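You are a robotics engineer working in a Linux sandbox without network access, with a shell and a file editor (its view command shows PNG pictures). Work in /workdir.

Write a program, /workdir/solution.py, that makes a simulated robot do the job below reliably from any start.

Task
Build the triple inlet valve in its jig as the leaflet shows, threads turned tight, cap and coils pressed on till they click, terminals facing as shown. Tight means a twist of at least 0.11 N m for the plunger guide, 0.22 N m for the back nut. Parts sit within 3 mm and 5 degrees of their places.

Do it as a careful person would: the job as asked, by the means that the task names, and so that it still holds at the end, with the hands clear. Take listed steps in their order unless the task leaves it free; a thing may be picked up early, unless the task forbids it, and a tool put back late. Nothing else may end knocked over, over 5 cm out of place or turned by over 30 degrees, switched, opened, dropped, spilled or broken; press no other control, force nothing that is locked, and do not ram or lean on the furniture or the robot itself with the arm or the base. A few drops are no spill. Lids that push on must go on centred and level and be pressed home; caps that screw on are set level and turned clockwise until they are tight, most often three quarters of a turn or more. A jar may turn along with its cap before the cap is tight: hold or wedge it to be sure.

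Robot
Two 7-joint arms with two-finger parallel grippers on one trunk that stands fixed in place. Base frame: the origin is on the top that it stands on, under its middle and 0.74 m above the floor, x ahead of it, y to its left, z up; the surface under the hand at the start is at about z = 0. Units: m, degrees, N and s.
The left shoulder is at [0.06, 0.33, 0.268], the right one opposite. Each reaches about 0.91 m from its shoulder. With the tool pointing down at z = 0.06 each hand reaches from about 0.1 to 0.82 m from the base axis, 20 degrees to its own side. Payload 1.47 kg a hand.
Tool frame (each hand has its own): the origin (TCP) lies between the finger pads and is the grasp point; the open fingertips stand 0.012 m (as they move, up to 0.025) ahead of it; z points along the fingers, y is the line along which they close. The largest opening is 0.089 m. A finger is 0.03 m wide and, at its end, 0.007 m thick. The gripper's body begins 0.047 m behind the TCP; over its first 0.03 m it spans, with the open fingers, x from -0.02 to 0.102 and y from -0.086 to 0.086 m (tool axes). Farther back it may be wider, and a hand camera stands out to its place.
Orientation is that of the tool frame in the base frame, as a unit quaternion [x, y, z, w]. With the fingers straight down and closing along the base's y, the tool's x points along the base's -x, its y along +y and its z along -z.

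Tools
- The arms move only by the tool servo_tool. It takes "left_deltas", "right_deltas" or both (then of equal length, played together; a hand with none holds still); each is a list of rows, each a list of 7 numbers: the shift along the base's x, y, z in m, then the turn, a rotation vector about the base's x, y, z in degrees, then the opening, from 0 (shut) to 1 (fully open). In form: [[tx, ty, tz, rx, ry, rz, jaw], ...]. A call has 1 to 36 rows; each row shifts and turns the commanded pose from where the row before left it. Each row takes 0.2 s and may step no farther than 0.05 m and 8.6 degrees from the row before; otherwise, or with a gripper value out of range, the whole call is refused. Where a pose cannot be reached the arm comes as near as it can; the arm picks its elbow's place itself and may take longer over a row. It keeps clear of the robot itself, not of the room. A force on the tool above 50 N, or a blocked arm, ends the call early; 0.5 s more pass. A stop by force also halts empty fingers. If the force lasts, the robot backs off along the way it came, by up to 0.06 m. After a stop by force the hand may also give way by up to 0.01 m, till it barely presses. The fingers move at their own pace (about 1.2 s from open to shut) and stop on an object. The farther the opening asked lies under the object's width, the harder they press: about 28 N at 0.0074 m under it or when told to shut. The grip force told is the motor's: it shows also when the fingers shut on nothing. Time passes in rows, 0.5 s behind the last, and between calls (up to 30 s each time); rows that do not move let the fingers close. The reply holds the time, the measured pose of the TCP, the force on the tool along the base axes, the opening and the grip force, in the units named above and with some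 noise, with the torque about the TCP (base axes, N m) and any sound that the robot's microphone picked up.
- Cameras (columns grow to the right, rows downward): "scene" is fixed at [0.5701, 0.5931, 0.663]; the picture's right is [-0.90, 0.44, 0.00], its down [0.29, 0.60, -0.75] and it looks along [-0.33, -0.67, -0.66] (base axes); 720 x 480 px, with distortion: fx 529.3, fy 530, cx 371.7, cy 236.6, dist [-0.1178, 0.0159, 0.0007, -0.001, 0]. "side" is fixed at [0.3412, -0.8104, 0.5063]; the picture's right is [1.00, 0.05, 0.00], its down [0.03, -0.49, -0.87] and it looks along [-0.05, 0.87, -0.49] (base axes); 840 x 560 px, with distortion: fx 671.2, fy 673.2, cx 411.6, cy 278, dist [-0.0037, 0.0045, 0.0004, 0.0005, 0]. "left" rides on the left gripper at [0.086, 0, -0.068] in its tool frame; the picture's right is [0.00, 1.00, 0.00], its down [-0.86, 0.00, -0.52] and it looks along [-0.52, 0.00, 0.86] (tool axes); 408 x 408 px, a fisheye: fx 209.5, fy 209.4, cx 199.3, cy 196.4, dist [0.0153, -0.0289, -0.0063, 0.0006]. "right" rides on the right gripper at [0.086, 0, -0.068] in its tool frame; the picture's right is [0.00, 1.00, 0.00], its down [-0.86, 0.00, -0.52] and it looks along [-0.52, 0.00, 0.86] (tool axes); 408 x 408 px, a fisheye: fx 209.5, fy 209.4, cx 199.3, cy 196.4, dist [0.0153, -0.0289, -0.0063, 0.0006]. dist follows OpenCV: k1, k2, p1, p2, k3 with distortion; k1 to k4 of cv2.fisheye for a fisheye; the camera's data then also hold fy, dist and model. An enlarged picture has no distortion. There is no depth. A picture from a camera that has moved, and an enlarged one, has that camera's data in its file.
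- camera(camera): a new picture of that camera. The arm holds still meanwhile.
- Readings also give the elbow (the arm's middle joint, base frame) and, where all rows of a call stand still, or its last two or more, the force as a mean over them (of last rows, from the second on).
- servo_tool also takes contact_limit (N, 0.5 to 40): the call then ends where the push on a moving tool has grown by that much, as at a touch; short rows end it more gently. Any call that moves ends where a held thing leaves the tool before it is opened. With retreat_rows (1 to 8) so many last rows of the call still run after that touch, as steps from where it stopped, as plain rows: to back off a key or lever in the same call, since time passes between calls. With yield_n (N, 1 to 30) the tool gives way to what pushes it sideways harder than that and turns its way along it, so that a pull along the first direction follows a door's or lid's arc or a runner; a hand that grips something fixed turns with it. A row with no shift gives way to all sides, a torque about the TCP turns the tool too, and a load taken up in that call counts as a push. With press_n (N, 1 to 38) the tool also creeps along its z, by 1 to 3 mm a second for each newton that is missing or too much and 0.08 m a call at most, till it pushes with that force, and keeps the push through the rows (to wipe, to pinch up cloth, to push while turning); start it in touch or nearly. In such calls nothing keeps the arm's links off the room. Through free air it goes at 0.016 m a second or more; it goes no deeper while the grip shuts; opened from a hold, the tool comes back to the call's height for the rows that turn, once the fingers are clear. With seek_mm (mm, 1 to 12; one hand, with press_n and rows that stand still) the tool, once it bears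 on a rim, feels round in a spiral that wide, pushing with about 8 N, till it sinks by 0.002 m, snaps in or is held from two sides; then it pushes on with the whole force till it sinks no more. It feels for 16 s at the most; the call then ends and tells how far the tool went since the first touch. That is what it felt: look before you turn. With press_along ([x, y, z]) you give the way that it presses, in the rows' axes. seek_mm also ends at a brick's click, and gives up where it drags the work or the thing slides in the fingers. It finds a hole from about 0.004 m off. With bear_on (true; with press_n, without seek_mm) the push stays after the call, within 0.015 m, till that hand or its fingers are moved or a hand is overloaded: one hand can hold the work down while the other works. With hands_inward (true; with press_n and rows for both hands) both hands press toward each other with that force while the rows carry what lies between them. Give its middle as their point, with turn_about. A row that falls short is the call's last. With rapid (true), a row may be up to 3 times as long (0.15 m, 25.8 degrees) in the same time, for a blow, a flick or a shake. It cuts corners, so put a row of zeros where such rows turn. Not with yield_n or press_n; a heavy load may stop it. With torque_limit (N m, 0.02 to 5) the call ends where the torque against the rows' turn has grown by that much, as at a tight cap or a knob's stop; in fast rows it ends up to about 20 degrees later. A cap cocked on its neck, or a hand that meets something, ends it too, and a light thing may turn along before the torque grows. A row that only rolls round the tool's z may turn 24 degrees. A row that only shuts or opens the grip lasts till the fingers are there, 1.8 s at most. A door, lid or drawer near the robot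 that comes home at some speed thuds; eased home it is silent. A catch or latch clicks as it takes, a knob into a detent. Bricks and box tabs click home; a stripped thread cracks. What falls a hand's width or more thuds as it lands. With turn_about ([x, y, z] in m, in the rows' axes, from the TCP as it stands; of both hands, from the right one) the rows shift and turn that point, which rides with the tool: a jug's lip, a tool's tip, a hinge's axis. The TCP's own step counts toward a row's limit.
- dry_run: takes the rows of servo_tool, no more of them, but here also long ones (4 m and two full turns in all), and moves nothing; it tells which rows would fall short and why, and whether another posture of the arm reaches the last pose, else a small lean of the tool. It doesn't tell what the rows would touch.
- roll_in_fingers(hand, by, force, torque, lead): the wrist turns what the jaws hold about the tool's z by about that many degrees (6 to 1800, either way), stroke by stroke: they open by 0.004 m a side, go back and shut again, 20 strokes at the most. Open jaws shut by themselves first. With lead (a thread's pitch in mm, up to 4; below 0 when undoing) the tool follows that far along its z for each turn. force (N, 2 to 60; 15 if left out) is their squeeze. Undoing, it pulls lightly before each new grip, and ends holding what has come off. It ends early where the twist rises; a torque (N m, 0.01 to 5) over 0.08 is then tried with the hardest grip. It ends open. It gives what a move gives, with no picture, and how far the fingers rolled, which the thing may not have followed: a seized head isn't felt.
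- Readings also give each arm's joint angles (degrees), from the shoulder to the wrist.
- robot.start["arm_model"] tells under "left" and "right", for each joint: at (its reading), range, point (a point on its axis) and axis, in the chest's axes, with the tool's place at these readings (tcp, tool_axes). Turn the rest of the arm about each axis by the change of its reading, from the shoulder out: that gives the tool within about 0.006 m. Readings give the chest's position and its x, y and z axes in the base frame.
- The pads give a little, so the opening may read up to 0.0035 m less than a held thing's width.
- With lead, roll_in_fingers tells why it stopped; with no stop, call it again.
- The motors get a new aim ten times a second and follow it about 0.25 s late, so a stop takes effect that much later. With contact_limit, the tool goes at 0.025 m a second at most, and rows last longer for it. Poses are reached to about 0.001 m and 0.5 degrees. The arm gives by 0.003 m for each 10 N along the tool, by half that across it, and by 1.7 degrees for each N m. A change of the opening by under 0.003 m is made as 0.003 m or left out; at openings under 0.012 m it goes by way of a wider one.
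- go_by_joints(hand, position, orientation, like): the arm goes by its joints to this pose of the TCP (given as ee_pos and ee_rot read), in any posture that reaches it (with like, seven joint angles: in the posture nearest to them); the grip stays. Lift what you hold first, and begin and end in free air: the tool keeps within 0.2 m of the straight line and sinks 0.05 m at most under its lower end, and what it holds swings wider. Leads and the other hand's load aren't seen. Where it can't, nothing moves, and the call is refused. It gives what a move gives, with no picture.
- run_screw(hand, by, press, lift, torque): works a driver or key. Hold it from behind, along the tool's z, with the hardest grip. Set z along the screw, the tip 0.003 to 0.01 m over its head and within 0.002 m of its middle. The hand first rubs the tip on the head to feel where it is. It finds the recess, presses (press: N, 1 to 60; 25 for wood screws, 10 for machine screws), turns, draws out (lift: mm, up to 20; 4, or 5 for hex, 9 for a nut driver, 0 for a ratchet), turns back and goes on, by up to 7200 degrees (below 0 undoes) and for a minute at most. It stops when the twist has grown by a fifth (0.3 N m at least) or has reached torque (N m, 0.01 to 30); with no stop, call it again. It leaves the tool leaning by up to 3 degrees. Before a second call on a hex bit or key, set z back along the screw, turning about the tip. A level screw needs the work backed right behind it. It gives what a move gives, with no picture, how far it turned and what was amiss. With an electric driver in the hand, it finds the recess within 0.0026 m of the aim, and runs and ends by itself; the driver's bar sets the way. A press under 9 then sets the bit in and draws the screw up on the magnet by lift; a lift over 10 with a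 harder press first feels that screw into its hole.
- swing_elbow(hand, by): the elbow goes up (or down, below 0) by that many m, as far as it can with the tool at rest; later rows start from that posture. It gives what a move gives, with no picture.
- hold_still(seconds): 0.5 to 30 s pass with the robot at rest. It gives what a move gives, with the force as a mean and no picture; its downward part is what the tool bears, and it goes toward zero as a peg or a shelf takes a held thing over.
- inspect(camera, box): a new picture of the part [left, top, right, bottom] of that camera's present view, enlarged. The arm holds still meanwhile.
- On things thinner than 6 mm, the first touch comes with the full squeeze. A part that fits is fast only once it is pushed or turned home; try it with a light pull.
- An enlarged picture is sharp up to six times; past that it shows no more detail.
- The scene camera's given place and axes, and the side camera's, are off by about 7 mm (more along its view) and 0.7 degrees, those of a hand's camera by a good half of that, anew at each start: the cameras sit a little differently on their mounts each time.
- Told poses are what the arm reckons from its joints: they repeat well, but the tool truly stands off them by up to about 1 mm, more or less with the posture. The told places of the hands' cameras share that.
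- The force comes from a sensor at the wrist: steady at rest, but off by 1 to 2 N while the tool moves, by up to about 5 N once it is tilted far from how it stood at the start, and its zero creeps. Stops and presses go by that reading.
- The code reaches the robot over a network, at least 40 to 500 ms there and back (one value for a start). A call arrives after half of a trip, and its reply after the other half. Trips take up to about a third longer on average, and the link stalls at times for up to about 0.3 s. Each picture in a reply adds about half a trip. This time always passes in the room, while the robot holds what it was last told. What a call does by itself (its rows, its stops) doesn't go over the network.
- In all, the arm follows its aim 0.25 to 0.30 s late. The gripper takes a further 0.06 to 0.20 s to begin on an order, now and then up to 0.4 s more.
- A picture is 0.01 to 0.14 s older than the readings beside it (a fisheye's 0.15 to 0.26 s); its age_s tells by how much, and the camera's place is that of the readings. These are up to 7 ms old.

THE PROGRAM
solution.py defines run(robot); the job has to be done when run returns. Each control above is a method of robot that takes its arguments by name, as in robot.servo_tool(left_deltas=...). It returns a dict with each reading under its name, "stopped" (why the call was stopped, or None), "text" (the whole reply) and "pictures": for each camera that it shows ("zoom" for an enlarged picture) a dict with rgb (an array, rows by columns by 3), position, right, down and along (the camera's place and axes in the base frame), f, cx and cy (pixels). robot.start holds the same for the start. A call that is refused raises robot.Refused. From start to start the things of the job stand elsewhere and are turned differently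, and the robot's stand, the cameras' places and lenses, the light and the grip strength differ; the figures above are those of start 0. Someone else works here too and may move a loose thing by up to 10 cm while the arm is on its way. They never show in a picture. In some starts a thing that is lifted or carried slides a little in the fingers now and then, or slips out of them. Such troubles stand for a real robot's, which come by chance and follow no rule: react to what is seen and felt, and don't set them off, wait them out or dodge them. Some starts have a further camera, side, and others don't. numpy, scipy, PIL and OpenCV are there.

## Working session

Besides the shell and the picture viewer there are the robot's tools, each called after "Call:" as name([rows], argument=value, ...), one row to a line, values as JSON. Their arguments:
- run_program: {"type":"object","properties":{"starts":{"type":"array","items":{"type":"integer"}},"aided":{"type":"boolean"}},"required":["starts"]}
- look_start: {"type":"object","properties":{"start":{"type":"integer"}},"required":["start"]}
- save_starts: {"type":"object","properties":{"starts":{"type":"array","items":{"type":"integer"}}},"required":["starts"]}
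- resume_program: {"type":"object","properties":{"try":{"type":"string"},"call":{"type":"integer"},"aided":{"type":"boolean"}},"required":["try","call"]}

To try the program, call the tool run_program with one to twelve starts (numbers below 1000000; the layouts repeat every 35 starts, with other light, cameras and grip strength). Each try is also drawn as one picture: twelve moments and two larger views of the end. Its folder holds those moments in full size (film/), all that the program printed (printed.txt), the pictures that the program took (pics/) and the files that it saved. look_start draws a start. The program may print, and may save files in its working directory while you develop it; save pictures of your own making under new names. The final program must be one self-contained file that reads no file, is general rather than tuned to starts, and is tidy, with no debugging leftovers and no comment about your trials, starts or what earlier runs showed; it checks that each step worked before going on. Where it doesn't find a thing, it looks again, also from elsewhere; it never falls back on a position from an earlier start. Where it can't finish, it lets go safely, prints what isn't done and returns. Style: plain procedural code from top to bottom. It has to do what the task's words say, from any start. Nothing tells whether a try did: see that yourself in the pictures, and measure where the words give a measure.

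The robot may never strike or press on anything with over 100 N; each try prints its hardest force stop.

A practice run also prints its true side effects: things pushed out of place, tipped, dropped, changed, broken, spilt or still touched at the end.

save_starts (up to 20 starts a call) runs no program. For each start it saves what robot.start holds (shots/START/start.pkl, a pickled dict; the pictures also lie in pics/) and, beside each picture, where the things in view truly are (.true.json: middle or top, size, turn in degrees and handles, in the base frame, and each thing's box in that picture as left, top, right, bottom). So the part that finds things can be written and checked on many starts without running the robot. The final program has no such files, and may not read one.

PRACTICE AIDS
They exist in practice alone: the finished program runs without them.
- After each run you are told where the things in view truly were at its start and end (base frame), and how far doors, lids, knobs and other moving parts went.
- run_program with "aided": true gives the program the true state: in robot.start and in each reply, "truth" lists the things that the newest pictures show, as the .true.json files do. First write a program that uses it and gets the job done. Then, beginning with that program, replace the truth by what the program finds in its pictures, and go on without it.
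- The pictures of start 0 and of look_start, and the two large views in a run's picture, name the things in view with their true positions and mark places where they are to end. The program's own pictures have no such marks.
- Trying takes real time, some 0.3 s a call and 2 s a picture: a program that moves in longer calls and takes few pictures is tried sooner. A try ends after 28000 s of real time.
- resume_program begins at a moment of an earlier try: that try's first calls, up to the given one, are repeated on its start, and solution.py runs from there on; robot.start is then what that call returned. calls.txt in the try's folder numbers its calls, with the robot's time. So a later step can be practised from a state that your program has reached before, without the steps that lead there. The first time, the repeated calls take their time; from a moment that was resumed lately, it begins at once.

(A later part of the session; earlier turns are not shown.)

```bash
cd /workdir; cat src/f_arm.py src/g_survey.py src/h_grip.py
```

```text
# ---------------------------------------------------------------- moving and looking

HANDS = ('left', 'right')
SIDE_OF = dict(left=1, right=-1)
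FULL_OPENING = 88.7
ARM = dict(left={}, right={})  # the newest readings, the opening asked, the camera's mount and the thing held
LINK = {}


class Setback(Exception):
    """A step did not go as planned; the job looks again and goes on from what it finds."""


def note(reply):
    for hand in HANDS:
        ARM[hand].update(pose=pose(1000 * np.array(reply[hand + '_ee_pos']),
                                   Rotation.from_quat(reply[hand + '_ee_rot']).as_matrix()),
                         width=1000 * reply[hand + '_gripper_width'], grip=reply[hand + '_gripper_force'],
                         force=np.array(reply[hand + '_contact_force']), joints=reply[hand + '_joint angles'])
    return reply


def told_eye(picture):
    axes = Rotation.from_matrix(np.column_stack([picture[k] for k in ('right', 'down', 'along')])).as_matrix()
    return pose(1000 * np.array(picture['position']), axes)


def straightened(shot):
    """A whole picture of any camera, without its lens's distortion."""
    lens = np.array([[shot['f'], 0, shot['cx']], [0, shot['fy'], shot['cy']], [0, 0, 1]])
    if shot['model'] == 'fisheye':
        f, rgb = 120.0, cv2.fisheye.undistortImage(shot['rgb'], lens, shot['dist'], Knew=np.c_[np.eye(3, 2) * 120, lens[:, 2]])
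    else:
        f, rgb = shot['f'], cv2.undistort(shot['rgb'], lens, shot['dist'])
    return dict(rgb=rgb, f=f, centre=lens[:2, 2], eye=told_eye(shot), tool=None)


def connect(robot):
    LINK['robot'] = robot
    note(robot.start)
    for hand, arm in ARM.items():
        lens = robot.start['pictures'][hand]
        mount = inverse(arm['pose']) @ told_eye(lens)
        arm.update(lens=lens, told_mount=mount, mount=mount, jaw=FULL_OPENING, held=None)
    THINGS[:] = [dict(kind='mast', pose=pose(), score=1.0, loose=False)] + [
        dict(kind='column', pose=pose((*SHOULDER[hand], 0)), score=1.0, loose=False) for hand in HANDS]
    MAP.clear()
    MAP['robot'] = np.vstack([apply(arm['pose'], HAND_BODY * 1.25) for arm in ARM.values()])
    note_ground([straightened(shot) for shot in robot.start['pictures'].values()])
    map_clutter()


def rows_along(hand, way, step, twist=8.0):
    rows, last = [], ARM[hand]['pose']
    for T in way:
        shift, spin = T[:3, 3] - last[:3, 3], turn_of(T[:3, :3] @ last[:3, :3].T)
        count = int(np.ceil(max(norm(shift) / step, norm(spin) / twist) - 1e-4))
        if count:
            rows += [[*map(float, shift / count / 1000), *map(float, spin / count), ARM[hand]['jaw'] / FULL_OPENING]] * count
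            last = T
    return rows


def still(hand, count):
    return [[0.0] * 6 + [ARM[hand]['jaw'] / FULL_OPENING]] * count


def play(hand, rows, **options):
    for k in range(0, len(rows), 36):
        reply = note(LINK['robot'].servo_tool(**{hand + '_deltas': rows[k:k + 36]}, **options))
        if reply['stopped']:
            break
    return reply


def move(hand, way, step=30.0, rest=1, **options):
    return play(hand, rows_along(hand, way, step) + still(hand, rest), **options)


def set_opening(hand, width):
    ARM[hand]['jaw'] = float(np.clip(width, 0, FULL_OPENING))
    play(hand, still(hand, 2))


def bulk(hand, width=None, held=None):
    """All points that travel with the tool."""
    held = held or ARM[hand]['held']
    fingers, rest = hand_points(width or max(ARM[hand]['width'], ARM[hand]['jaw']))
    load = [apply(held['in_hand'], MODELS[held['kind']]['rough'])] if held else []
    return np.vstack([fingers[::3], rest] + load)


def way_to(hand, goal, points=None):
    return route(hand, ARM[hand]['pose'], goal, bulk(hand) if points is None else points,
                 SIDE_OF[hand] * ARM[hand]['joints'][6])


def reachable(hand, way):
    """Asks the robot whether the arm can follow these waypoints from where it stands."""
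    if way is None:
        return False
    bends = [0.0] + [norm(a[:3, 3] - 2 * b[:3, 3] + c[:3, 3]) + 9 * (k % 3 == 0)
                     for k, (a, b, c) in enumerate(zip(way, way[1:], way[2:]))] + [1e9]
    rows = rows_along(hand, [way[k] for k in sorted(np.argsort(bends[-len(way):])[-30:])], 1000, 120)
    try:
        return not rows or 'fall short' not in LINK['robot'].dry_run(**{hand + '_deltas': rows[:36]})['text']
    except LINK['robot'].Refused:
        return False


def travel(hand, goal, rest=1):
    way = way_to(hand, goal)
    if way is None:
        raise Setback('there is no free way for the %s hand' % hand)
    reply = move(hand, way, rest=rest)
    if reply['stopped'] or norm(ARM[hand]['pose'][:3, 3] - goal[:3, 3]) > 6:
        raise Setback('the %s hand did not arrive: %s' % (hand, reply['stopped'] or 'it fell short'))


def park(hand):
    """Takes a hand out of the other one's way, to the outermost place that the bench has room for."""
    for bearing in SIDE_OF[hand] * np.array([45, 70, 95, 20, 0, -20]):
        spot = from_stance(hand, (bearing, 280, TRAVEL_HEIGHT, -np.clip(bearing, -45, 45), 0))
        if norm(ARM[hand]['pose'] - spot) < 8:
            return
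        if way_to(hand, spot):
            return travel(hand, spot, rest=0)


def other(hand):
    return HANDS[1 - HANDS.index(hand)]


def picture(hand, box, wide=False):
    arm = ARM[hand]
    shot = LINK['robot'].inspect(camera=hand, box=[float(v) for v in box])['pictures']['zoom']
    tool = told_eye(shot) @ inverse(arm['told_mount'])
    return dict(rgb=shot['rgb'], f=shot['f'], centre=np.array([shot['cx'], shot['cy']]), hand=hand, tool=tool,
                eye=tool @ arm['mount'], width=arm['width'], wide=wide)


def close_up(hand, point, half, wide=False):
    """An enlarged picture that shows at least half (mm) to each side of a point."""
    lens, q = ARM[hand]['lens'], apply(inverse(ARM[hand]['pose'] @ ARM[hand]['mount']), point)
    angle = np.arctan2(norm(q[:2]), q[2])
    radius = lens['f'] * angle * (1 + sum(k * angle ** (2 * n + 2) for n, k in enumerate(lens['dist'])))
    size = np.clip(lens['f'] * np.arctan(half / norm(q)), 30, 150)
    centre = np.clip(np.array([lens['cx'], lens['cy']]) + radius * unit(q[:2]), size, 407 - size)
    return picture(hand, np.r_[centre - size, centre + size], wide)


def tiles(hand):
    return [picture(hand, (u, v, u + 115, v + 115)) for v in (45, 140) for u in (90, 195)] + [
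        picture(hand, (85, 45, 315, 275), wide=True)]


def viewpoint(hand, point, heading, lean, distance):
    """The tool pose whose camera looks straight at a point from a distance."""
    eye = pose((0, 0, 0), down(heading, lean)) @ ARM[hand]['mount']
    return pose(point - distance * eye[:3, 2] - eye[:3, 3], down(heading, lean))


def raised(hand, T, gap=15.0):
    return shifted(T, UP * max(0.0, gap - gap_under(T, bulk(hand), 'loose')))


def bearing_of(hand, point):
    return np.degrees(np.arctan2(*(point[:2] - SHOULDER[hand])[::-1]))


# ---------------------------------------------------------------- the first look round

DICE = np.random.default_rng(1)


def covered(hand, T, cells):
    """Which of these points of the ground the tiles show from a tool pose."""
    eye = T @ ARM[hand]['mount']
    q, sight = apply(inverse(eye), cells), eye[:2, 3] - cells[:, :2]
    seen = (abs(q[:, 0]) < 0.5 * q[:, 2]) & (q[:, 1] > -0.72 * q[:, 2]) & (q[:, 1] < 0.24 * q[:, 2])
    for post in (*SHOULDER.values(), np.array([-30.0, 0.0])):
        along = np.clip(((post - cells[:, :2]) * sight).sum(1) / (sight * sight).sum(1), 0, 1)
        seen &= norm(cells[:, :2] + along[:, None] * sight - post, axis=1) > 55
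    return seen


def survey(hands, around, reach):
    """Pictures the mat within reach of a point from above, each place twice, from stations drawn afresh."""
    pics, cells = [], GROUND[::12, ::12].reshape(-1, 3)
    cells = cells[norm((cells - around)[:, :2], axis=1) < reach]
    wanted = np.ones(len(cells))
    for hand in hands:
        park(other(hand))
        set_opening(hand, FULL_OPENING)
        spots = [from_stance(hand, v) for v in DICE.uniform((-145, 200, TRAVEL_HEIGHT, -130, 0), (145, 680, TRAVEL_HEIGHT, 130, 0), (700, 5))]
        sights = np.array([covered(hand, T, cells) for T in spots], float)
        mine = (cells[:, 1] * SIDE_OF[hand] > -60) | (hand == hands[-1])
        for _ in range(40):
            on_mat = ndimage.maximum_filter(MAP['bare'], 15) & MAP['bench']
            worth = sights @ (wanted * mine * on_mat[tuple(np.array(map_cells(cells)) // CELL)])
            effort = [norm((stance(hand, T) - stance(hand, ARM[hand]['pose'])) * (1, 0.2, 0, 0.5, 0)) for T in spots]
            order = np.argsort(-worth / (np.array(effort) + 150))
            k = next((k for k in order[:150] if worth[k] > min(12, 0.1 * len(cells)) and way_to(hand, spots[k])), None)
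            if k is None:
                break
            if reachable(hand, way_to(hand, spots[k])):
                travel(hand, spots[k], rest=2)
                pics += tiles(hand)
                wanted = np.where(sights[k] > 0, np.where(wanted == 1, 0.3, 0), wanted)
                note_ground(pics[-5:])
                map_clutter()
            sights[k] = 0
    return pics


def calibrate(hand):
    """Finds how the camera really sits on the hand, from views of the jig from several sides."""
    jig, arm, model = all_of('jig')[0], ARM[hand], MODELS['jig']
    aim = apply(jig['pose'], (15, 0, 20))
    park(other(hand))
    set_opening(hand, FULL_OPENING)
    pics = []
    for twist, lean, distance in ((135, 0, 215), (90, 25, 230), (45, 0, 200), (0, -12, 215), (0, 25, 200),
                                  (-45, 0, 240), (-90, 25, 200), (-90, 0, 215), (-135, 0, 215)):
        spot = raised(hand, viewpoint(hand, aim, bearing_of(hand, aim) + twist * SIDE_OF[hand], lean, distance))
        if comfortable(hand, spot) and reachable(hand, way_to(hand, spot)):
            travel(hand, spot, rest=3)
            pics.append(close_up(hand, aim, 95, wide=True))
    if len(pics) < 4:
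        raise Setback('the %s hand cannot look at the jig' % hand)
    T = jig['pose']
    for first in (True, False, False):
        views = []
        for pic in pics:
            pic['eye'], hidden = pic['tool'] @ arm['mount'], finger_blockers(pic)
            own = locate('jig', pic, [T], 20, jig, (8, 8, 8, 0.5, 0.5, 2))[1] if first else T
            views += [(pic, *m) for m in fit(model, own, [pic], (2, 2, 2, 0.5, 0.5, 0.5), [hidden])[2]]

        def misses(x):
            mount, place = arm['mount'] @ pose(x[:3], turn(*x[3:6])), T @ pose(x[6:9], turn(z=x[9]))
            return np.concatenate([((project(dict(pic, eye=pic['tool'] @ mount), apply(place, points)) - pixels)
                                    * normals).sum(1) * weights for pic, points, pixels, normals, weights in views])

        x = least_squares(misses, np.zeros(10), loss='soft_l1', f_scale=0.5).x
        arm['mount'], T = arm['mount'] @ pose(x[:3], turn(*x[3:6])), T @ pose(x[6:9], turn(z=x[9]))
    jig['pose'] = T
    return np.median(abs(misses(np.zeros(10))))



# ---------------------------------------------------------------- choosing a grip

def grip_at(span, width, tip, across=None, x=0.0, give=9.0):
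    """span: the heights between which the pads touch; tip: the height of the fingertips; across: the way the jaws
    close, None if any way round will do; give: how far under the width they are told to close."""
    return dict(line=np.array([(x, 0, z) for z in np.arange(*span, 0.5)]), width=width, tip=tip, across=across, give=give)


# The first grip of each kind is the one to mount it with; the others only serve to move it.
GRIPS = {
    'body': [grip_at((24, 44), 29.8, 28, (0, 1, 0), INLET), grip_at((46, 61), 25.2, 46.5, None, INLET)],
    'bracket': [grip_at((0, 9), 36, 2.2, (1, 0, 0))],
    'nut': [grip_at((0, 8.8), 36.6, 2.5)],
    'limiter': [grip_at((1, 10), 18, 5.5)],
    'filter': [grip_at((2, 14), 18, 8)],
    'cap': [grip_at((0, 18), 30.4, 7)],
    'diaphragm': [grip_at((5.5, 13), 13, 7.5, give=2.5), grip_at((0.5, 5), 18.1, 1.5, give=2.5)],
    'plunger': [grip_at((1, 21), 8, 10)],
    'guide': [grip_at((19, 46), 12.9, 23), grip_at((1, 17), 30.6, 4)],
    'coil': [grip_at((0, 26), 30.8, 11, (0, 1, 0))],
}
HOVER = 55.0


def above(T, height=HOVER):
    return shifted(T, height * UP)


def grasps(thing, grips, leans, shifts):
    """Tool poses that have room to take the thing, each as deep as it can be, with a cost and its grip."""
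    P, model, found = thing['pose'], MODELS[thing['kind']], []
    standing = abs(P[2, 2]) > 0.9
    for order, grip in enumerate(grips):
        line, tip, shape = apply(P, grip['line']), tip_ahead(grip['width']), hand_points(grip['width'], grip['width'] + 8)
        pads = hand_points(grip['width'] + 3)[0]
        across = P[:3, :3] @ grip['across'] if grip['across'] else np.cross(P[:3, 2], UP)
        headings = np.degrees(np.arctan2(across[1], across[0])) + np.array([90, 270] if abs(across[2]) < 0.2 else [])
        if standing and not grip['across']:
            headings = np.arange(0, 360, 15)
        deepest = grip['line'][:, 2].mean() - grip['tip'] if P[2, 2] > 0.9 else 10
        for heading, lean, shift in itertools.product(headings, leans, shifts):
            R = down(heading, lean)
            for depth in np.arange(deepest, deepest - 14, -1):
                T = pose(line.mean(0) - R @ (shift, 0, tip - depth), R)
                q = apply(inverse(T), line)
                touch = 0.5 * ((abs(q[:, 0]) < 13.5) & (q[:, 2] < tip)).sum()
                if touch > 3.4 and has_room(T, shape) and not colour_at(model, apply(inverse(P) @ T, pads)).any():
                    snug = not has_room(T, hand_points(grip['width'], grip['width'] + 16))
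                    found.append((order + snug + abs(lean) / 40 + abs(shift) / 6 + 6 / touch + 0.1 * (deepest - depth), T, grip))
                    break
    return found


def strain(hand, T):
    """How awkward a tool pose is for the arm."""
    bearing, distance, _, twist, _ = stance(hand, T)
    inward = -turn(z=bearing)[:, 0] @ T[:3, 2]
    return ((distance - 400) / 200) ** 2 + (twist / 120) ** 2 + (bearing / 110) ** 2 + 3 * max(inward, 0)


def plan(thing, options, goals, sweep=(0,)):
    """Chooses a hand, one of the grasps and one of the goals that the arm can serve in one go.
    The hand must have room at the goal when it is turned by each angle of sweep."""
    picks = [(cost + strain(hand, T) + ((norm(goals[0][:2, 3] - SHOULDER[hand]) - 400) / 200) ** 2, hand, T, grip)
             for cost, T, grip in options for hand in HANDS if comfortable(hand, T)]
    asked = dict.fromkeys(HANDS, 0)
    for _, hand, T, grip in sorted(picks, key=lambda p: p[0]):
        held = dict(kind=thing['kind'], in_hand=inverse(T) @ thing['pose'], grip=grip)
        shape, ends = hand_points(grip['width'], grip['width'] + 5), []
        for k, goal in enumerate(goals if asked[hand] < 14 else []):
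            end = goal @ inverse(held['in_hand'])
            turned = [end @ pose((0, 0, 0), turn(z=angle)) for angle in sweep]
            if abs(end[2, 1]) < 0.1 and end[2, 2] < -0.6 and all(comfortable(hand, E) and has_room(E, shape) for E in turned):
                ends.append((strain(hand, end) + 2 * k / len(goals) * (norm(goals[0] - goals[-1]) > 10), goal, end))
        way = ends and way_to(hand, above(T))
        if way:
            park(other(hand))
            way, asked[hand] = way + [T, above(T)], asked[hand] + 1
            for _, goal, end in sorted(ends, key=lambda e: e[0])[:8:2] if reachable(hand, way) else []:
                onward = route(hand, above(T), above(end), bulk(hand, grip['width'], held))
                if onward and reachable(hand, way + onward + [end]):
                    return hand, held, goal
    return None


def free_spots(near):
    """Places on the mat with room all round, the handiest first."""
    ground = GROUND[::2, ::2]
    room = ndimage.distance_transform_edt(MAP['tight'][::2 * CELL, ::2 * CELL] < 1) * 2 * CELL
    handy = np.min([abs(norm(ground[..., :2] - s, axis=-1) - 380) for s in SHOULDER.values()], 0)
    merit = np.minimum(room, 85) - 0.1 * handy - 0.05 * norm(ground - near, axis=-1) - 0.08 * norm(ground - all_of('jig')[0]['pose'][:3, 3], axis=-1)
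    peaks = (merit == ndimage.maximum_filter(merit, 25)) & (room > 40) & (ground[..., 0] > 120)
    return ground[peaks][np.argsort(-merit[peaks])[:6]]
```

```bash
cd /workdir; cat src/i_handle.py src/j_mount.py src/z_run.py; echo ------; cat dev/harness.py dev/mk.py dev/fits.py dev/refine.py
```

```text
# ---------------------------------------------------------------- picking up and putting down

def look_at(thing, hand):
    """Brings what is known of a loose thing and its neighbours up to date from a close picture."""
    kind, middle = thing['kind'], middle_of(thing)
    pic = close_up(hand, middle, MODELS[kind]['radius'] + 22)
    score, T = locate(kind, pic, [thing['pose']], 8, thing)
    if score < SURE:
        score, T = max((score + 0.02, T), search(kind, [pic], middle, 15, True, thing), key=lambda s: s[0])
    if score < LIKELY - 0.03:
        forget(thing)
        raise Setback('the %s is no longer where it was' % kind, middle)
    thing.update(pose=T, score=max(score, SURE))
    for near in THINGS:
        if near['loose'] and near is not thing and in_frame(pic, project(pic, middle_of(near)), 40):
            score, T = locate(near['kind'], pic, [near['pose']], 4, near)
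            near['pose'] = T if score > LIKELY + 0.04 else near['pose']


def fit_held(hand, slack, axes):
    """Where the picture shows the held thing, in the tool's frame, and the share of its edges that it shows."""
    held = ARM[hand]['held']
    model = MODELS[held['kind']]
    pic = close_up(hand, apply(ARM[hand]['pose'] @ held['in_hand'], model['middle']), model['radius'] + 6)
    T, share, _ = fit(model, pic['tool'] @ held['in_hand'], [pic], slack, [finger_blockers(pic)], axes, start=1.0)
    return inverse(pic['tool']) @ T, share


def pick_up(thing, hand, held):
    """Looks once more, takes the thing and lifts it. Gives False, untouched, if the plan no longer suits it."""
    grip, planned = held['grip'], thing['pose']
    map_room()
    set_opening(hand, max(grip['width'] + 25, 55))
    travel(hand, raised(hand, above(planned @ inverse(held['in_hand']))), rest=3)
    look_at(thing, hand)
    grasp = thing['pose'] @ inverse(held['in_hand'])
    grasp[2, 3] += planned[2, 3] - thing['pose'][2, 3]
    map_room(but=thing)
    opening = next((grip['width'] + extra for extra in (14, 10, 7)
                    if has_room(above(grasp, 0.5), hand_points(grip['width'], grip['width'] + extra))), None)
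    if opening is None or norm(turn_of(thing['pose'] @ inverse(planned))) > 12:
        return False
    set_opening(hand, opening)
    move(hand, [above(grasp, 25)])
    if move(hand, [grasp], step=5, contact_limit=5)['stopped'] and ARM[hand]['pose'][2, 3] > grasp[2, 3] + 1.5:
        raise Setback('the fingers met something on their way to the %s' % thing['kind'], grasp[:3, 3])
    set_opening(hand, grip['width'] - grip['give'])
    forget(thing)
    if not -4.5 < ARM[hand]['width'] - grip['width'] < 2.5:
        raise Setback('the fingers did not close on the %s' % thing['kind'], grasp[:3, 3])
    ARM[hand]['held'] = held
    held['in_hand'] = inverse(ARM[hand]['pose']) @ thing['pose']
    held['in_hand'][1, 3] -= apply(held['in_hand'], grip['line']).mean(0)[1]
    yaw_slack = 3 if LOOKS[thing['kind']]['spin'] or abs(planned[2, 2]) < 0.9 else 0
    held['in_hand'], held['share'] = fit_held(hand, (1.5, 1.5, 0, 0, 0, yaw_slack), np.eye(3))
    if move(hand, [above(ARM[hand]['pose'])], step=15, rest=0)['stopped']:
        raise Setback('the %s did not come up' % thing['kind'], grasp[:3, 3])
    return True


def has_slid(hand):
    """Compares the held thing's place in the fingers with where it was, and notes the new one if it has moved."""
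    held, axes = ARM[hand]['held'], ARM[hand]['pose'][:3, :3]
    now, share = fit_held(hand, (2, 0.3, 0.3, 0, 3, 0), axes)
    corners = MODELS[held['kind']]['rough']
    slid = norm(apply(now, corners) - apply(held['in_hand'], corners), axis=1).mean() > 0.9 or share < 0.7 * held['share']
    if slid:
        held['in_hand'] = fit_held(hand, (4, 0.3, 4, 0, 10, 0), axes)[0]
    return slid


def let_go(hand, rise=HOVER):
    """Opens the fingers, notes the thing where it was left and draws the hand up."""
    arm = ARM[hand]
    held, arm['held'] = arm['held'], None
    thing = dict(kind=held['kind'], pose=arm['pose'] @ held['in_hand'], score=SURE + 0.01, loose=True)
    THINGS.append(thing)
    set_opening(hand, held['grip']['width'] + 6)
    move(hand, [above(arm['pose'], rise)], step=15, rest=0)
    map_room()
    return thing


def put_down(hand, goal):
    """Sets the held thing on the mat in this pose."""
    held = ARM[hand]['held']
    travel(hand, above(goal @ inverse(held['in_hand']), 30), rest=3)
    has_slid(hand)
    end = goal @ inverse(held['in_hand'])
    move(hand, [above(end, 15)])
    move(hand, [above(end, -2.5)], step=4, contact_limit=3)
    if ARM[hand]['pose'][2, 3] > end[2, 3] + 6:
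        raise Setback('something lies where the %s was to stand' % held['kind'], goal[:3, 3])
    let_go(hand)['pose'] = goal


def rest_goals(kind, up, near):
    tipped = rest_turns(kind, up)[0]
    return [resting(kind, turn(z=yaw) @ tipped, spot) for spot in free_spots(near) for yaw in range(0, 360, 20)]


def shift_plan(thing):
    """A move that brings a thing nearer to being mountable: stands it up if it can, or else takes it into the open."""
    kind, up = thing['kind'], thing['pose'][2, :3]
    options = grasps(thing, GRIPS[kind], (0, 15, -15, 30, -30, 45, 52, 60), (0, 5, -5, 10, -10))
    rests = [np.array(r, float) for r in LOOKS[kind]['rests'] + LOOKS[kind]['odd'] if r[2] > up[2] + 0.5]
    for rest in sorted(rests, key=lambda r: -r[2]) + [up]:
        goals = rest_goals(kind, rest, middle_of(thing))
        chosen = goals and plan(thing, options, goals)
        if chosen:
            return chosen
    return None


def fetch(thing, goals, sweep=(0,)):
    """Ends holding the thing in its mounting grip; gives the hand and the goal that it can serve."""
    for _ in range(6):
        map_room(but=thing)
        straight = grasps(thing, GRIPS[thing['kind']][:1], [0], [0] if len(sweep) > 1 else [0, 5, -5]) if thing['pose'][2, 2] > 0.98 else []
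        direct = plan(thing, straight, goals, sweep)
        hand, held, goal = direct or shift_plan(thing) or (None, None, None)
        if hand is None:
            raise Setback('no hand can get at the %s' % thing['kind'], middle_of(thing))
        if pick_up(thing, hand, held):
            if direct:
                return hand, goal
            put_down(hand, goal)
            thing = THINGS[-1]
    raise Setback('the %s could not be brought into a good grip' % thing['kind'], middle_of(thing))


# ---------------------------------------------------------------- mounting

ANY_YAW = range(0, 360, 15)
# seat: the height of its foot when home, in the body's frame (the body's own in the jig's); entry: where it first
# meets the valve; lowest: how far the fingers can take it; twist: what it is tightened to, in N m.
PLACES = {
    'body': dict(seat=8, entry=30, lowest=6, yaws=[0]),
    'bracket': dict(seat=37, entry=54.7, lowest=35, yaws=[0, 180]),
    'nut': dict(seat=46, entry=61.7, lowest=46, yaws=ANY_YAW, twist=0.3),
    'limiter': dict(seat=38, entry=61.7, lowest=57.8, yaws=ANY_YAW),
    'filter': dict(seat=49, entry=61.7, lowest=55.3, yaws=ANY_YAW),
    'cap': dict(seat=55, entry=61.7, lowest=52, yaws=ANY_YAW, clicks=True),
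    'diaphragm': dict(seat=36.2, entry=41.8, lowest=35.8, yaws=ANY_YAW),
    'plunger': dict(seat=43, entry=49.2, lowest=41, yaws=ANY_YAW),
    'guide': dict(seat=34, entry=72, lowest=33, yaws=ANY_YAW, twist=0.16),
    'coil': dict(seat=52, entry=81, lowest=50, yaws=[0], clicks=True),
}
STEPS = [('body', (0, 0))] + [(kind, (INLET, 0)) for kind in ('bracket', 'nut', 'limiter', 'filter', 'cap')] + [
    (kind, (0, y)) for kind in ('diaphragm', 'plunger', 'guide', 'coil') for y in CUPS]


def base_of(kind):
    return all_of('jig' if kind == 'body' else 'body', loose=False)[0]


def sight_base(hand, base, point):
    """Fits the jig or the body afresh, as this hand sees it now."""
    pic, held = close_up(hand, point, 95 if base['kind'] == 'jig' else 55), ARM[hand]['held']
    hidden = blockers_in(pic, base) + ([(MODELS[held['kind']], pic['tool'] @ held['in_hand'])] if held else [])
    T, share, _ = fit(MODELS[base['kind']], base['pose'], [pic], (1.5, 1.5, 0, 0, 0, 0.3), [hidden], start=1.0)
    if share < 0.25:
        raise Setback('the %s cannot be made out' % base['kind'])
    for thing in THINGS:
        if thing is not base and thing['kind'] in PLACES and not thing['loose']:
            thing['pose'] = T @ inverse(base['pose']) @ thing['pose']
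    base['pose'] = T


def foot_height(hand, base):
    return (inverse(base['pose']) @ ARM[hand]['pose'] @ ARM[hand]['held']['in_hand'])[2, 3]


def mount(thing, spot):
    kind = thing['kind']
    place, base = PLACES[kind], base_of(kind)
    goals = [base['pose'] @ pose((*spot, max(place['seat'], place['lowest'])), turn(z=yaw)) for yaw in place['yaws']]
    hand, goal = fetch(thing, goals, range(-60, 61, 30) if 'twist' in place else (0,))
    held, local = ARM[hand]['held'], inverse(base['pose']) @ goal

    def tool_at(height):
        return base['pose'] @ pose((*spot, height), local[:3, :3]) @ inverse(held['in_hand'])

    map_room()
    travel(hand, tool_at(place['entry'] + 35), rest=3)
    if has_slid(hand):
        raise Setback('the %s slid in the fingers' % kind)
    sight_base(hand, base, apply(base['pose'], (*spot, place['entry'] if kind == 'body' else 42)))
    move(hand, [tool_at(place['entry'] + 12)], step=15, rest=2)
    move(hand, [tool_at(place['entry'] + 3)], step=5, rest=2)
    reply = move(hand, [tool_at(place['lowest'])], step=3, contact_limit=4)
    print(kind, hand, 'touch', bool(reply['stopped']), round(foot_height(hand, base), 1), ARM[hand]['force'])
    if foot_height(hand, base) > place['entry'] - 2:
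        reply = play(hand, still(hand, 3), press_n=10, seek_mm=3)
        print('  seek', round(foot_height(hand, base), 1))
    if 'clicks' in place:
        reply = play(hand, still(hand, 12), press_n=25)
        print('  press', round(foot_height(hand, base), 1))
    if 'twist' in place:
        for _ in range(2):
            reply = note(LINK['robot'].roll_in_fingers(hand=hand, by=720, force=25, torque=place['twist'], lead=2))
            print('  roll', round(foot_height(hand, base), 1), reply['text'][:300])
    thing = let_go(hand)
    thing.update(loose=False, pose=base['pose'] @ pose((*spot, place['seat']), local[:3, :3]))
    map_room()
    inspect_dev(hand, thing, base)


def look_round():
    for hand in HANDS:
        move(hand, [above(ARM[hand]['pose'], TRAVEL_HEIGHT - ARM[hand]['pose'][2, 3])], rest=0)
    pics = survey(HANDS, np.array([250.0, 0, 0]), 1000)
    find_things(pics, ['jig', 'body'])
    map_clutter()
    for hand in HANDS[::-1]:
        calibrate(hand)
    for pic in pics:
        pic['eye'] = pic['tool'] @ ARM[pic['hand']]['mount']
    forget(all_of('body')[0])
    find_things(pics, list(LOOKS)[1:])
    map_clutter()
    return pics


def run(robot):
    first = dev_begin(robot)
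    if first is None:
        dev_survey(look_round())
    for n, (kind, spot) in enumerate(STEPS):
        if n >= (first or 0):
            dev_state(n)
            if n >= DEV['stop']:
                break
            mount(min(all_of(kind, loose=True), key=lambda t: norm(middle_of(t) - base_of(kind)['pose'][:3, 3])), spot)
------


import pickle, zlib, base64, time
DEV = dict(stop=99, state=None, calls=0, n=0, t=0)
_log = open('log.txt', 'w')
def dlog(*a):
    print(*a, file=_log, flush=True)
class Proxy:
    def __init__(self, robot):
        self.r, self.start, self.Refused = robot, robot.start, robot.Refused
    def __getattr__(self, name):
        def call(**kw):
            DEV['calls'] += 1
            try:
                rep = getattr(self.r, name)(**kw)
            except self.Refused as e:
                dlog(DEV['calls'], name, 'REFUSED', e); raise
            DEV['t'] = rep.get('time', DEV['t'])
            hand = kw.get('hand') or ('left' if 'left_deltas' in kw else 'right')
            opts = {k: v for k, v in kw.items() if 'deltas' not in k and k != 'box'}
            if name == 'dry_run':
                dlog(DEV['calls'], name, hand, rep['text'][:170].replace('\n', ' '))
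            elif name != 'inspect':
                extra = [l for l in rep['text'].split('\n') if not l.startswith(('left_', 'right_', 'chest', 'time', 'left joints', 'right joints'))]
                dlog(DEV['calls'], 't%.0f' % DEV['t'], name[:5], hand[0], len(kw.get(hand + '_deltas', [])), opts or '', np.round(np.array(rep[hand + '_ee_pos']) * 1000, 1), 'F', rep[hand + '_contact_force'], 'T', rep[hand + '_torque'], 'w%.1f g%.0f' % (rep[hand + '_gripper_width'] * 1000, rep[hand + '_gripper_force']), 'j7 %.0f' % rep[hand + '_joint angles'][6], ' '.join(extra)[:420])
            return rep
        return call
def dev_begin(robot):
    robot = Proxy(robot)
    if not DEV['state']:
        connect(robot); return None
    s = pickle.loads(zlib.decompress(base64.b85decode(DEV['state'])))
    LINK['robot'] = robot; THINGS[:] = s['things']; MAP.update(s['map']); DEV['calls'] = s['calls']
    for h in HANDS: ARM[h].update(s['arm'][h])
    map_clutter()
    return s['n']
def dev_state(n):
    arm = {h: dict(a, lens={k: v for k, v in a['lens'].items() if k != 'rgb'}) for h, a in ARM.items()}
    m = {k: MAP[k] for k in ('bare', 'known', 'bench', 'robot')}; m['views'] = np.ones_like(MAP['views']); m['bright'] = np.round(MAP['bright'] / MAP['views'] * 3) / 3
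    open('state_%d.txt' % n, 'w').write('%d %s' % (DEV['calls'], base64.b85encode(zlib.compress(pickle.dumps(dict(things=THINGS, map=m, arm=arm, n=n, calls=DEV['calls'])))).decode()))
    dlog('=== step', n, STEPS[n] if n < len(STEPS) else '', 'call', DEV['calls'], 'cpu %.0f' % time.process_time())
def _slim(p):
    return {k: v for k, v in p.items() if k in ('rgb', 'f', 'centre', 'hand', 'tool', 'eye', 'width', 'wide')}
def dev_survey(pics):
    pickle.dump(dict(pics=[_slim(p) for p in pics], things=THINGS, map={k: MAP[k] for k in ('bare', 'bench')}), open('survey.pkl', 'wb'))
    cv2.imwrite('map.png', cv2.applyColorMap(np.uint8(np.minimum(MAP['tight'], 300) ** .6 * 8.3)[::-1, ::-1], cv2.COLORMAP_TURBO))
    dlog('survey', len(pics), [(t['kind'], round(float(t['score']), 2), middle_of(t)[:2].round().tolist()) for t in THINGS[3:]])
    print('survey %d pics t%.0f missing' % (len(pics), DEV['t']), [k for k in LOOKS for _ in range(LOOKS[k]['count'] - len(all_of(k)))])
_fit, _close_up = fit, close_up
def close_up(*a, **k):
    pic = _close_up(*a, **k); pic['call'] = DEV['calls']
    pickle.dump(_slim(pic), open('cu_%04d.pkl' % DEV['calls'], 'wb'))
    return pic
def fit(model, T, pics, slack, blockers=None, axes=np.eye(3), start=1.5):
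    r = _fit(model, T, pics, slack, blockers, axes, start)
    kind = [k for k, m in MODELS.items() if m is model][0]
    if 'call' in pics[0] and not pics[0]['wide']:
        d = apply(r[0], model['middle']) - apply(T, model['middle'])
        dlog('   fit', pics[0]['call'], kind, 'share %.2f' % r[1], 'moved', (d @ pics[0]['tool'][:3, :3]).round(2), (turn_of(r[0] @ inverse(T)) @ pics[0]['tool'][:3, :3]).round(1), r[0][:3, 3].round(1))
        pickle.dump((pics[0]['call'], kind, r[0], r[1], [([k for k, m in MODELS.items() if m is b][0], P) for b, P in (blockers[0] if blockers else [])]), open('fits.pkl', 'ab'))
    return r
def inspect_dev(hand, thing, base):
    set_opening(hand, 70)
    p = middle_of(thing); h = stance(hand, ARM[hand]['pose']); heading = h[0] + h[3]
    for lean, dist in ((0, 165), (25, 165)):
        travel(hand, raised(hand, viewpoint(hand, p, heading, lean, dist)), rest=3)
        pic = close_up(hand, p, MODELS[thing['kind']]['radius'] + 15)
        fit(MODELS[thing['kind']], thing['pose'], [pic], (1, 1, 3, 0, 0, 0), [blockers_in(pic, thing)])
# usage: mk.py [stop=N] [from=RUNDIR:step] [extra.py]
import sys,glob,ast
s=''.join(open(f).read() for f in sorted(glob.glob('/workdir/src/[a-z]_*.py')))+open('/workdir/dev/harness.py').read()
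for a in sys.argv[1:]:
    if a.startswith('stop='): s+="DEV['stop']=%d\n"%int(a[5:])
    elif a.startswith('from='):
        r,n=a[5:].split(':'); c,st=open(glob.glob(f'/workdir/runs/{r}*')[0]+f'/state_{n}.txt').read().split(' ',1); s+="DEV['state']=%r\n"%st; print('resume at call',c)
    else: s+=open(a).read()
ast.parse(s); open('/workdir/solution.py','w').write(s); print(len(s))
# usage: fits.py RUN first last [cols w]
exec(open('/workdir/dev/lib.py').read())
d=glob.glob('/workdir/runs/'+sys.argv[1]+'*')[0]; f=open(d+'/fits.pkl','rb'); F={}
while True:
    try: c,k,T,sh,b=pickle.load(f)
    except EOFError: break
    if (c,k) not in F or sh>F[c,k][1]: F[c,k]=(T,sh,b)
ims=[];lab=[]
for p in sorted(glob.glob(d+'/cu_*.pkl')):
    c=int(p[-8:-4])
    if int(sys.argv[2])<=c<=int(sys.argv[3]):
        pic=pickle.load(open(p,'rb')); it=[(k,v) for (cc,k),v in F.items() if cc==c]
        ims.append(overlay(pic,[(k,v[0],[(MODELS[n],P) for n,P in v[2]]) for k,v in it],1.5)); lab.append('%d '%c+' '.join('%s %.2f'%(k[:4],v[1]) for k,v in it))
a=list(map(int,sys.argv[4:6])) or [5,340]
tile(ims,'/workdir/dev/a.png',a[0],a[1],lab)
exec(open('/workdir/dev/lib.py').read())
from collections import defaultdict
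def refine(kind,views,rng=2.0,minn=25):
    M=MODELS[kind]; key={}
    axes_=[s['axis'] for s in SHAPES[kind] if 'axis' in s]
    data=defaultdict(list)
    for pic,T in views:
        pts,px,nr=seen_edges(M,T,pic,most=9000); ok=in_frame(pic,px,6); pts,px,nr=pts[ok],px[ok],nr[ok]
        if len(pts)<5: continue
        sc=mm_per_pixel(pic,apply(T,M['middle'])); off,cl=edges_across(pic,px,nr,rng*1.5/sc)
        idx={tuple(p):k for k,p in enumerate(M['points'])}
        for p,u,n,o,c in zip(pts,px,nr,off,cl):
            k=idx[tuple(p)]; n1,n2=M['n1'][k],M['n2'][k]
            if abs(n1).max()>.9999 and abs(n2).max()>.9999 and abs(n1@n2)<1e-6 and not any(abs(np.cross(unit((p-a)*[1,1,0]),n1+n2)[2])<1e-6 and abs(n1[2]+n2[2])>.5 and min(abs(n1[2]),abs(n2[2]))<1e-9 and any(abs(norm((p-a)[:2])-r)<1e-6 for s in SHAPES[kind] if 'axis' in s for r in s['outline'][:,1]) for a in axes_):
                b,c_=abs(n1).argmax(),abs(n2).argmax(); g=('xyz'[b],round(p[b],1),'xyz'[c_],round(p[c_],1)); e1,e2=np.eye(3)[b],np.eye(3)[c_]
            else:
                a=min(axes_,key=lambda a:min(abs(norm((p-a)[:2])-r) for s in SHAPES[kind] if 'axis' in s and (s['axis']==a).all() for r in s['outline'][:,1]))
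                e1,e2=unit((p-a)*[1,1,0]),UP
                g=('r',round(norm((p-a)[:2]),1),'z',round(p[2],1)) if M['crease'][k] else ('wall',round(norm((p-a)[:2]),1),'',0)
            J=[(project(pic,apply(T,p+e*.1))-u)@n*10 for e in (e1,e2)]
            m=c>0.02
            if m.any(): data[g].append((J,o[m],c[m],max(.8,.12/sc)))
    d=np.arange(-rng,rng+.01,.1); A,B=np.meshgrid(d,d,indexing='ij')
    out=[]
    for g,v in sorted(data.items()):
        if len(v)<minn: continue
        S=sum((c*np.exp(-.5*((o-(J[0]*A+J[1]*B)[...,None])/s)**2)).sum(-1) for J,o,c,s in v)/len(v); S2=S*np.exp(-(A**2+B**2)*.04)
        i,j=np.unravel_index(S2.argmax(),S.shape); m=len(d)//2
        out.append(f"{g[0]}{g[1]:g}>{g[1]+d[i]:.1f} {g[2]}{g[3]:g}>{g[3]+d[j]:.1f} n{len(v)} {S[m,m]:.2f}>{S[i,j]:.2f}")
    print(kind,' | '.join(out))
def search(kind,pic,rests,h=10):
    c=on_level(pic,(204,204),h)*[1,1,0]; M=MODELS[kind]; sm=reduced(pic,mm_per_pixel(pic,c)/(M['radius']/25)); o=[]
    for R,yaws in rests:
        for a in yaws:
            Q=turn(z=a)@R; z=-(M['rough']@Q.T)[:,2].min(); m=Q@M['middle']
            o.append(slide(M,pose(c+[-m[0],-m[1],z],Q),sm,14))
    return max(o,key=lambda q:q[0])
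if __name__=='__main__':
    L=load('007'); CL=np.load('dev/cal_left0.npy'); ims=[]
    for kind,idx,T in (('jig',range(26),pose((353.6,-50.5,0))),('body',range(26,47),pose((252.8,4.5,0),turn(z=174.6))),('diaphragm',range(47,51),None),('plunger',range(51,55),None),('guide',range(55,59),None)):
        P=[topic(L[i],CL) for i in idx]
        if T is None:
            sc,T=search(kind,P[1],[(turn(y=90),range(0,360,10))] if kind=='guide' else [(np.eye(3),[0])]); print(sc)
            T,s,_=fit(MODELS[kind],T,P,(3,3,.3,0,0,3)); print(T[:3,3].round(2),s); ims+=[overlay(p,[(kind,T)],crop=1.2) for p in P]
        refine(kind,[(p,T) for p in P],minn=40 if kind in('jig','body') else 12,rng=3 if kind=='body' else 1.5)
    tile(ims,'dev/a.png',cols=4,w=480)
```

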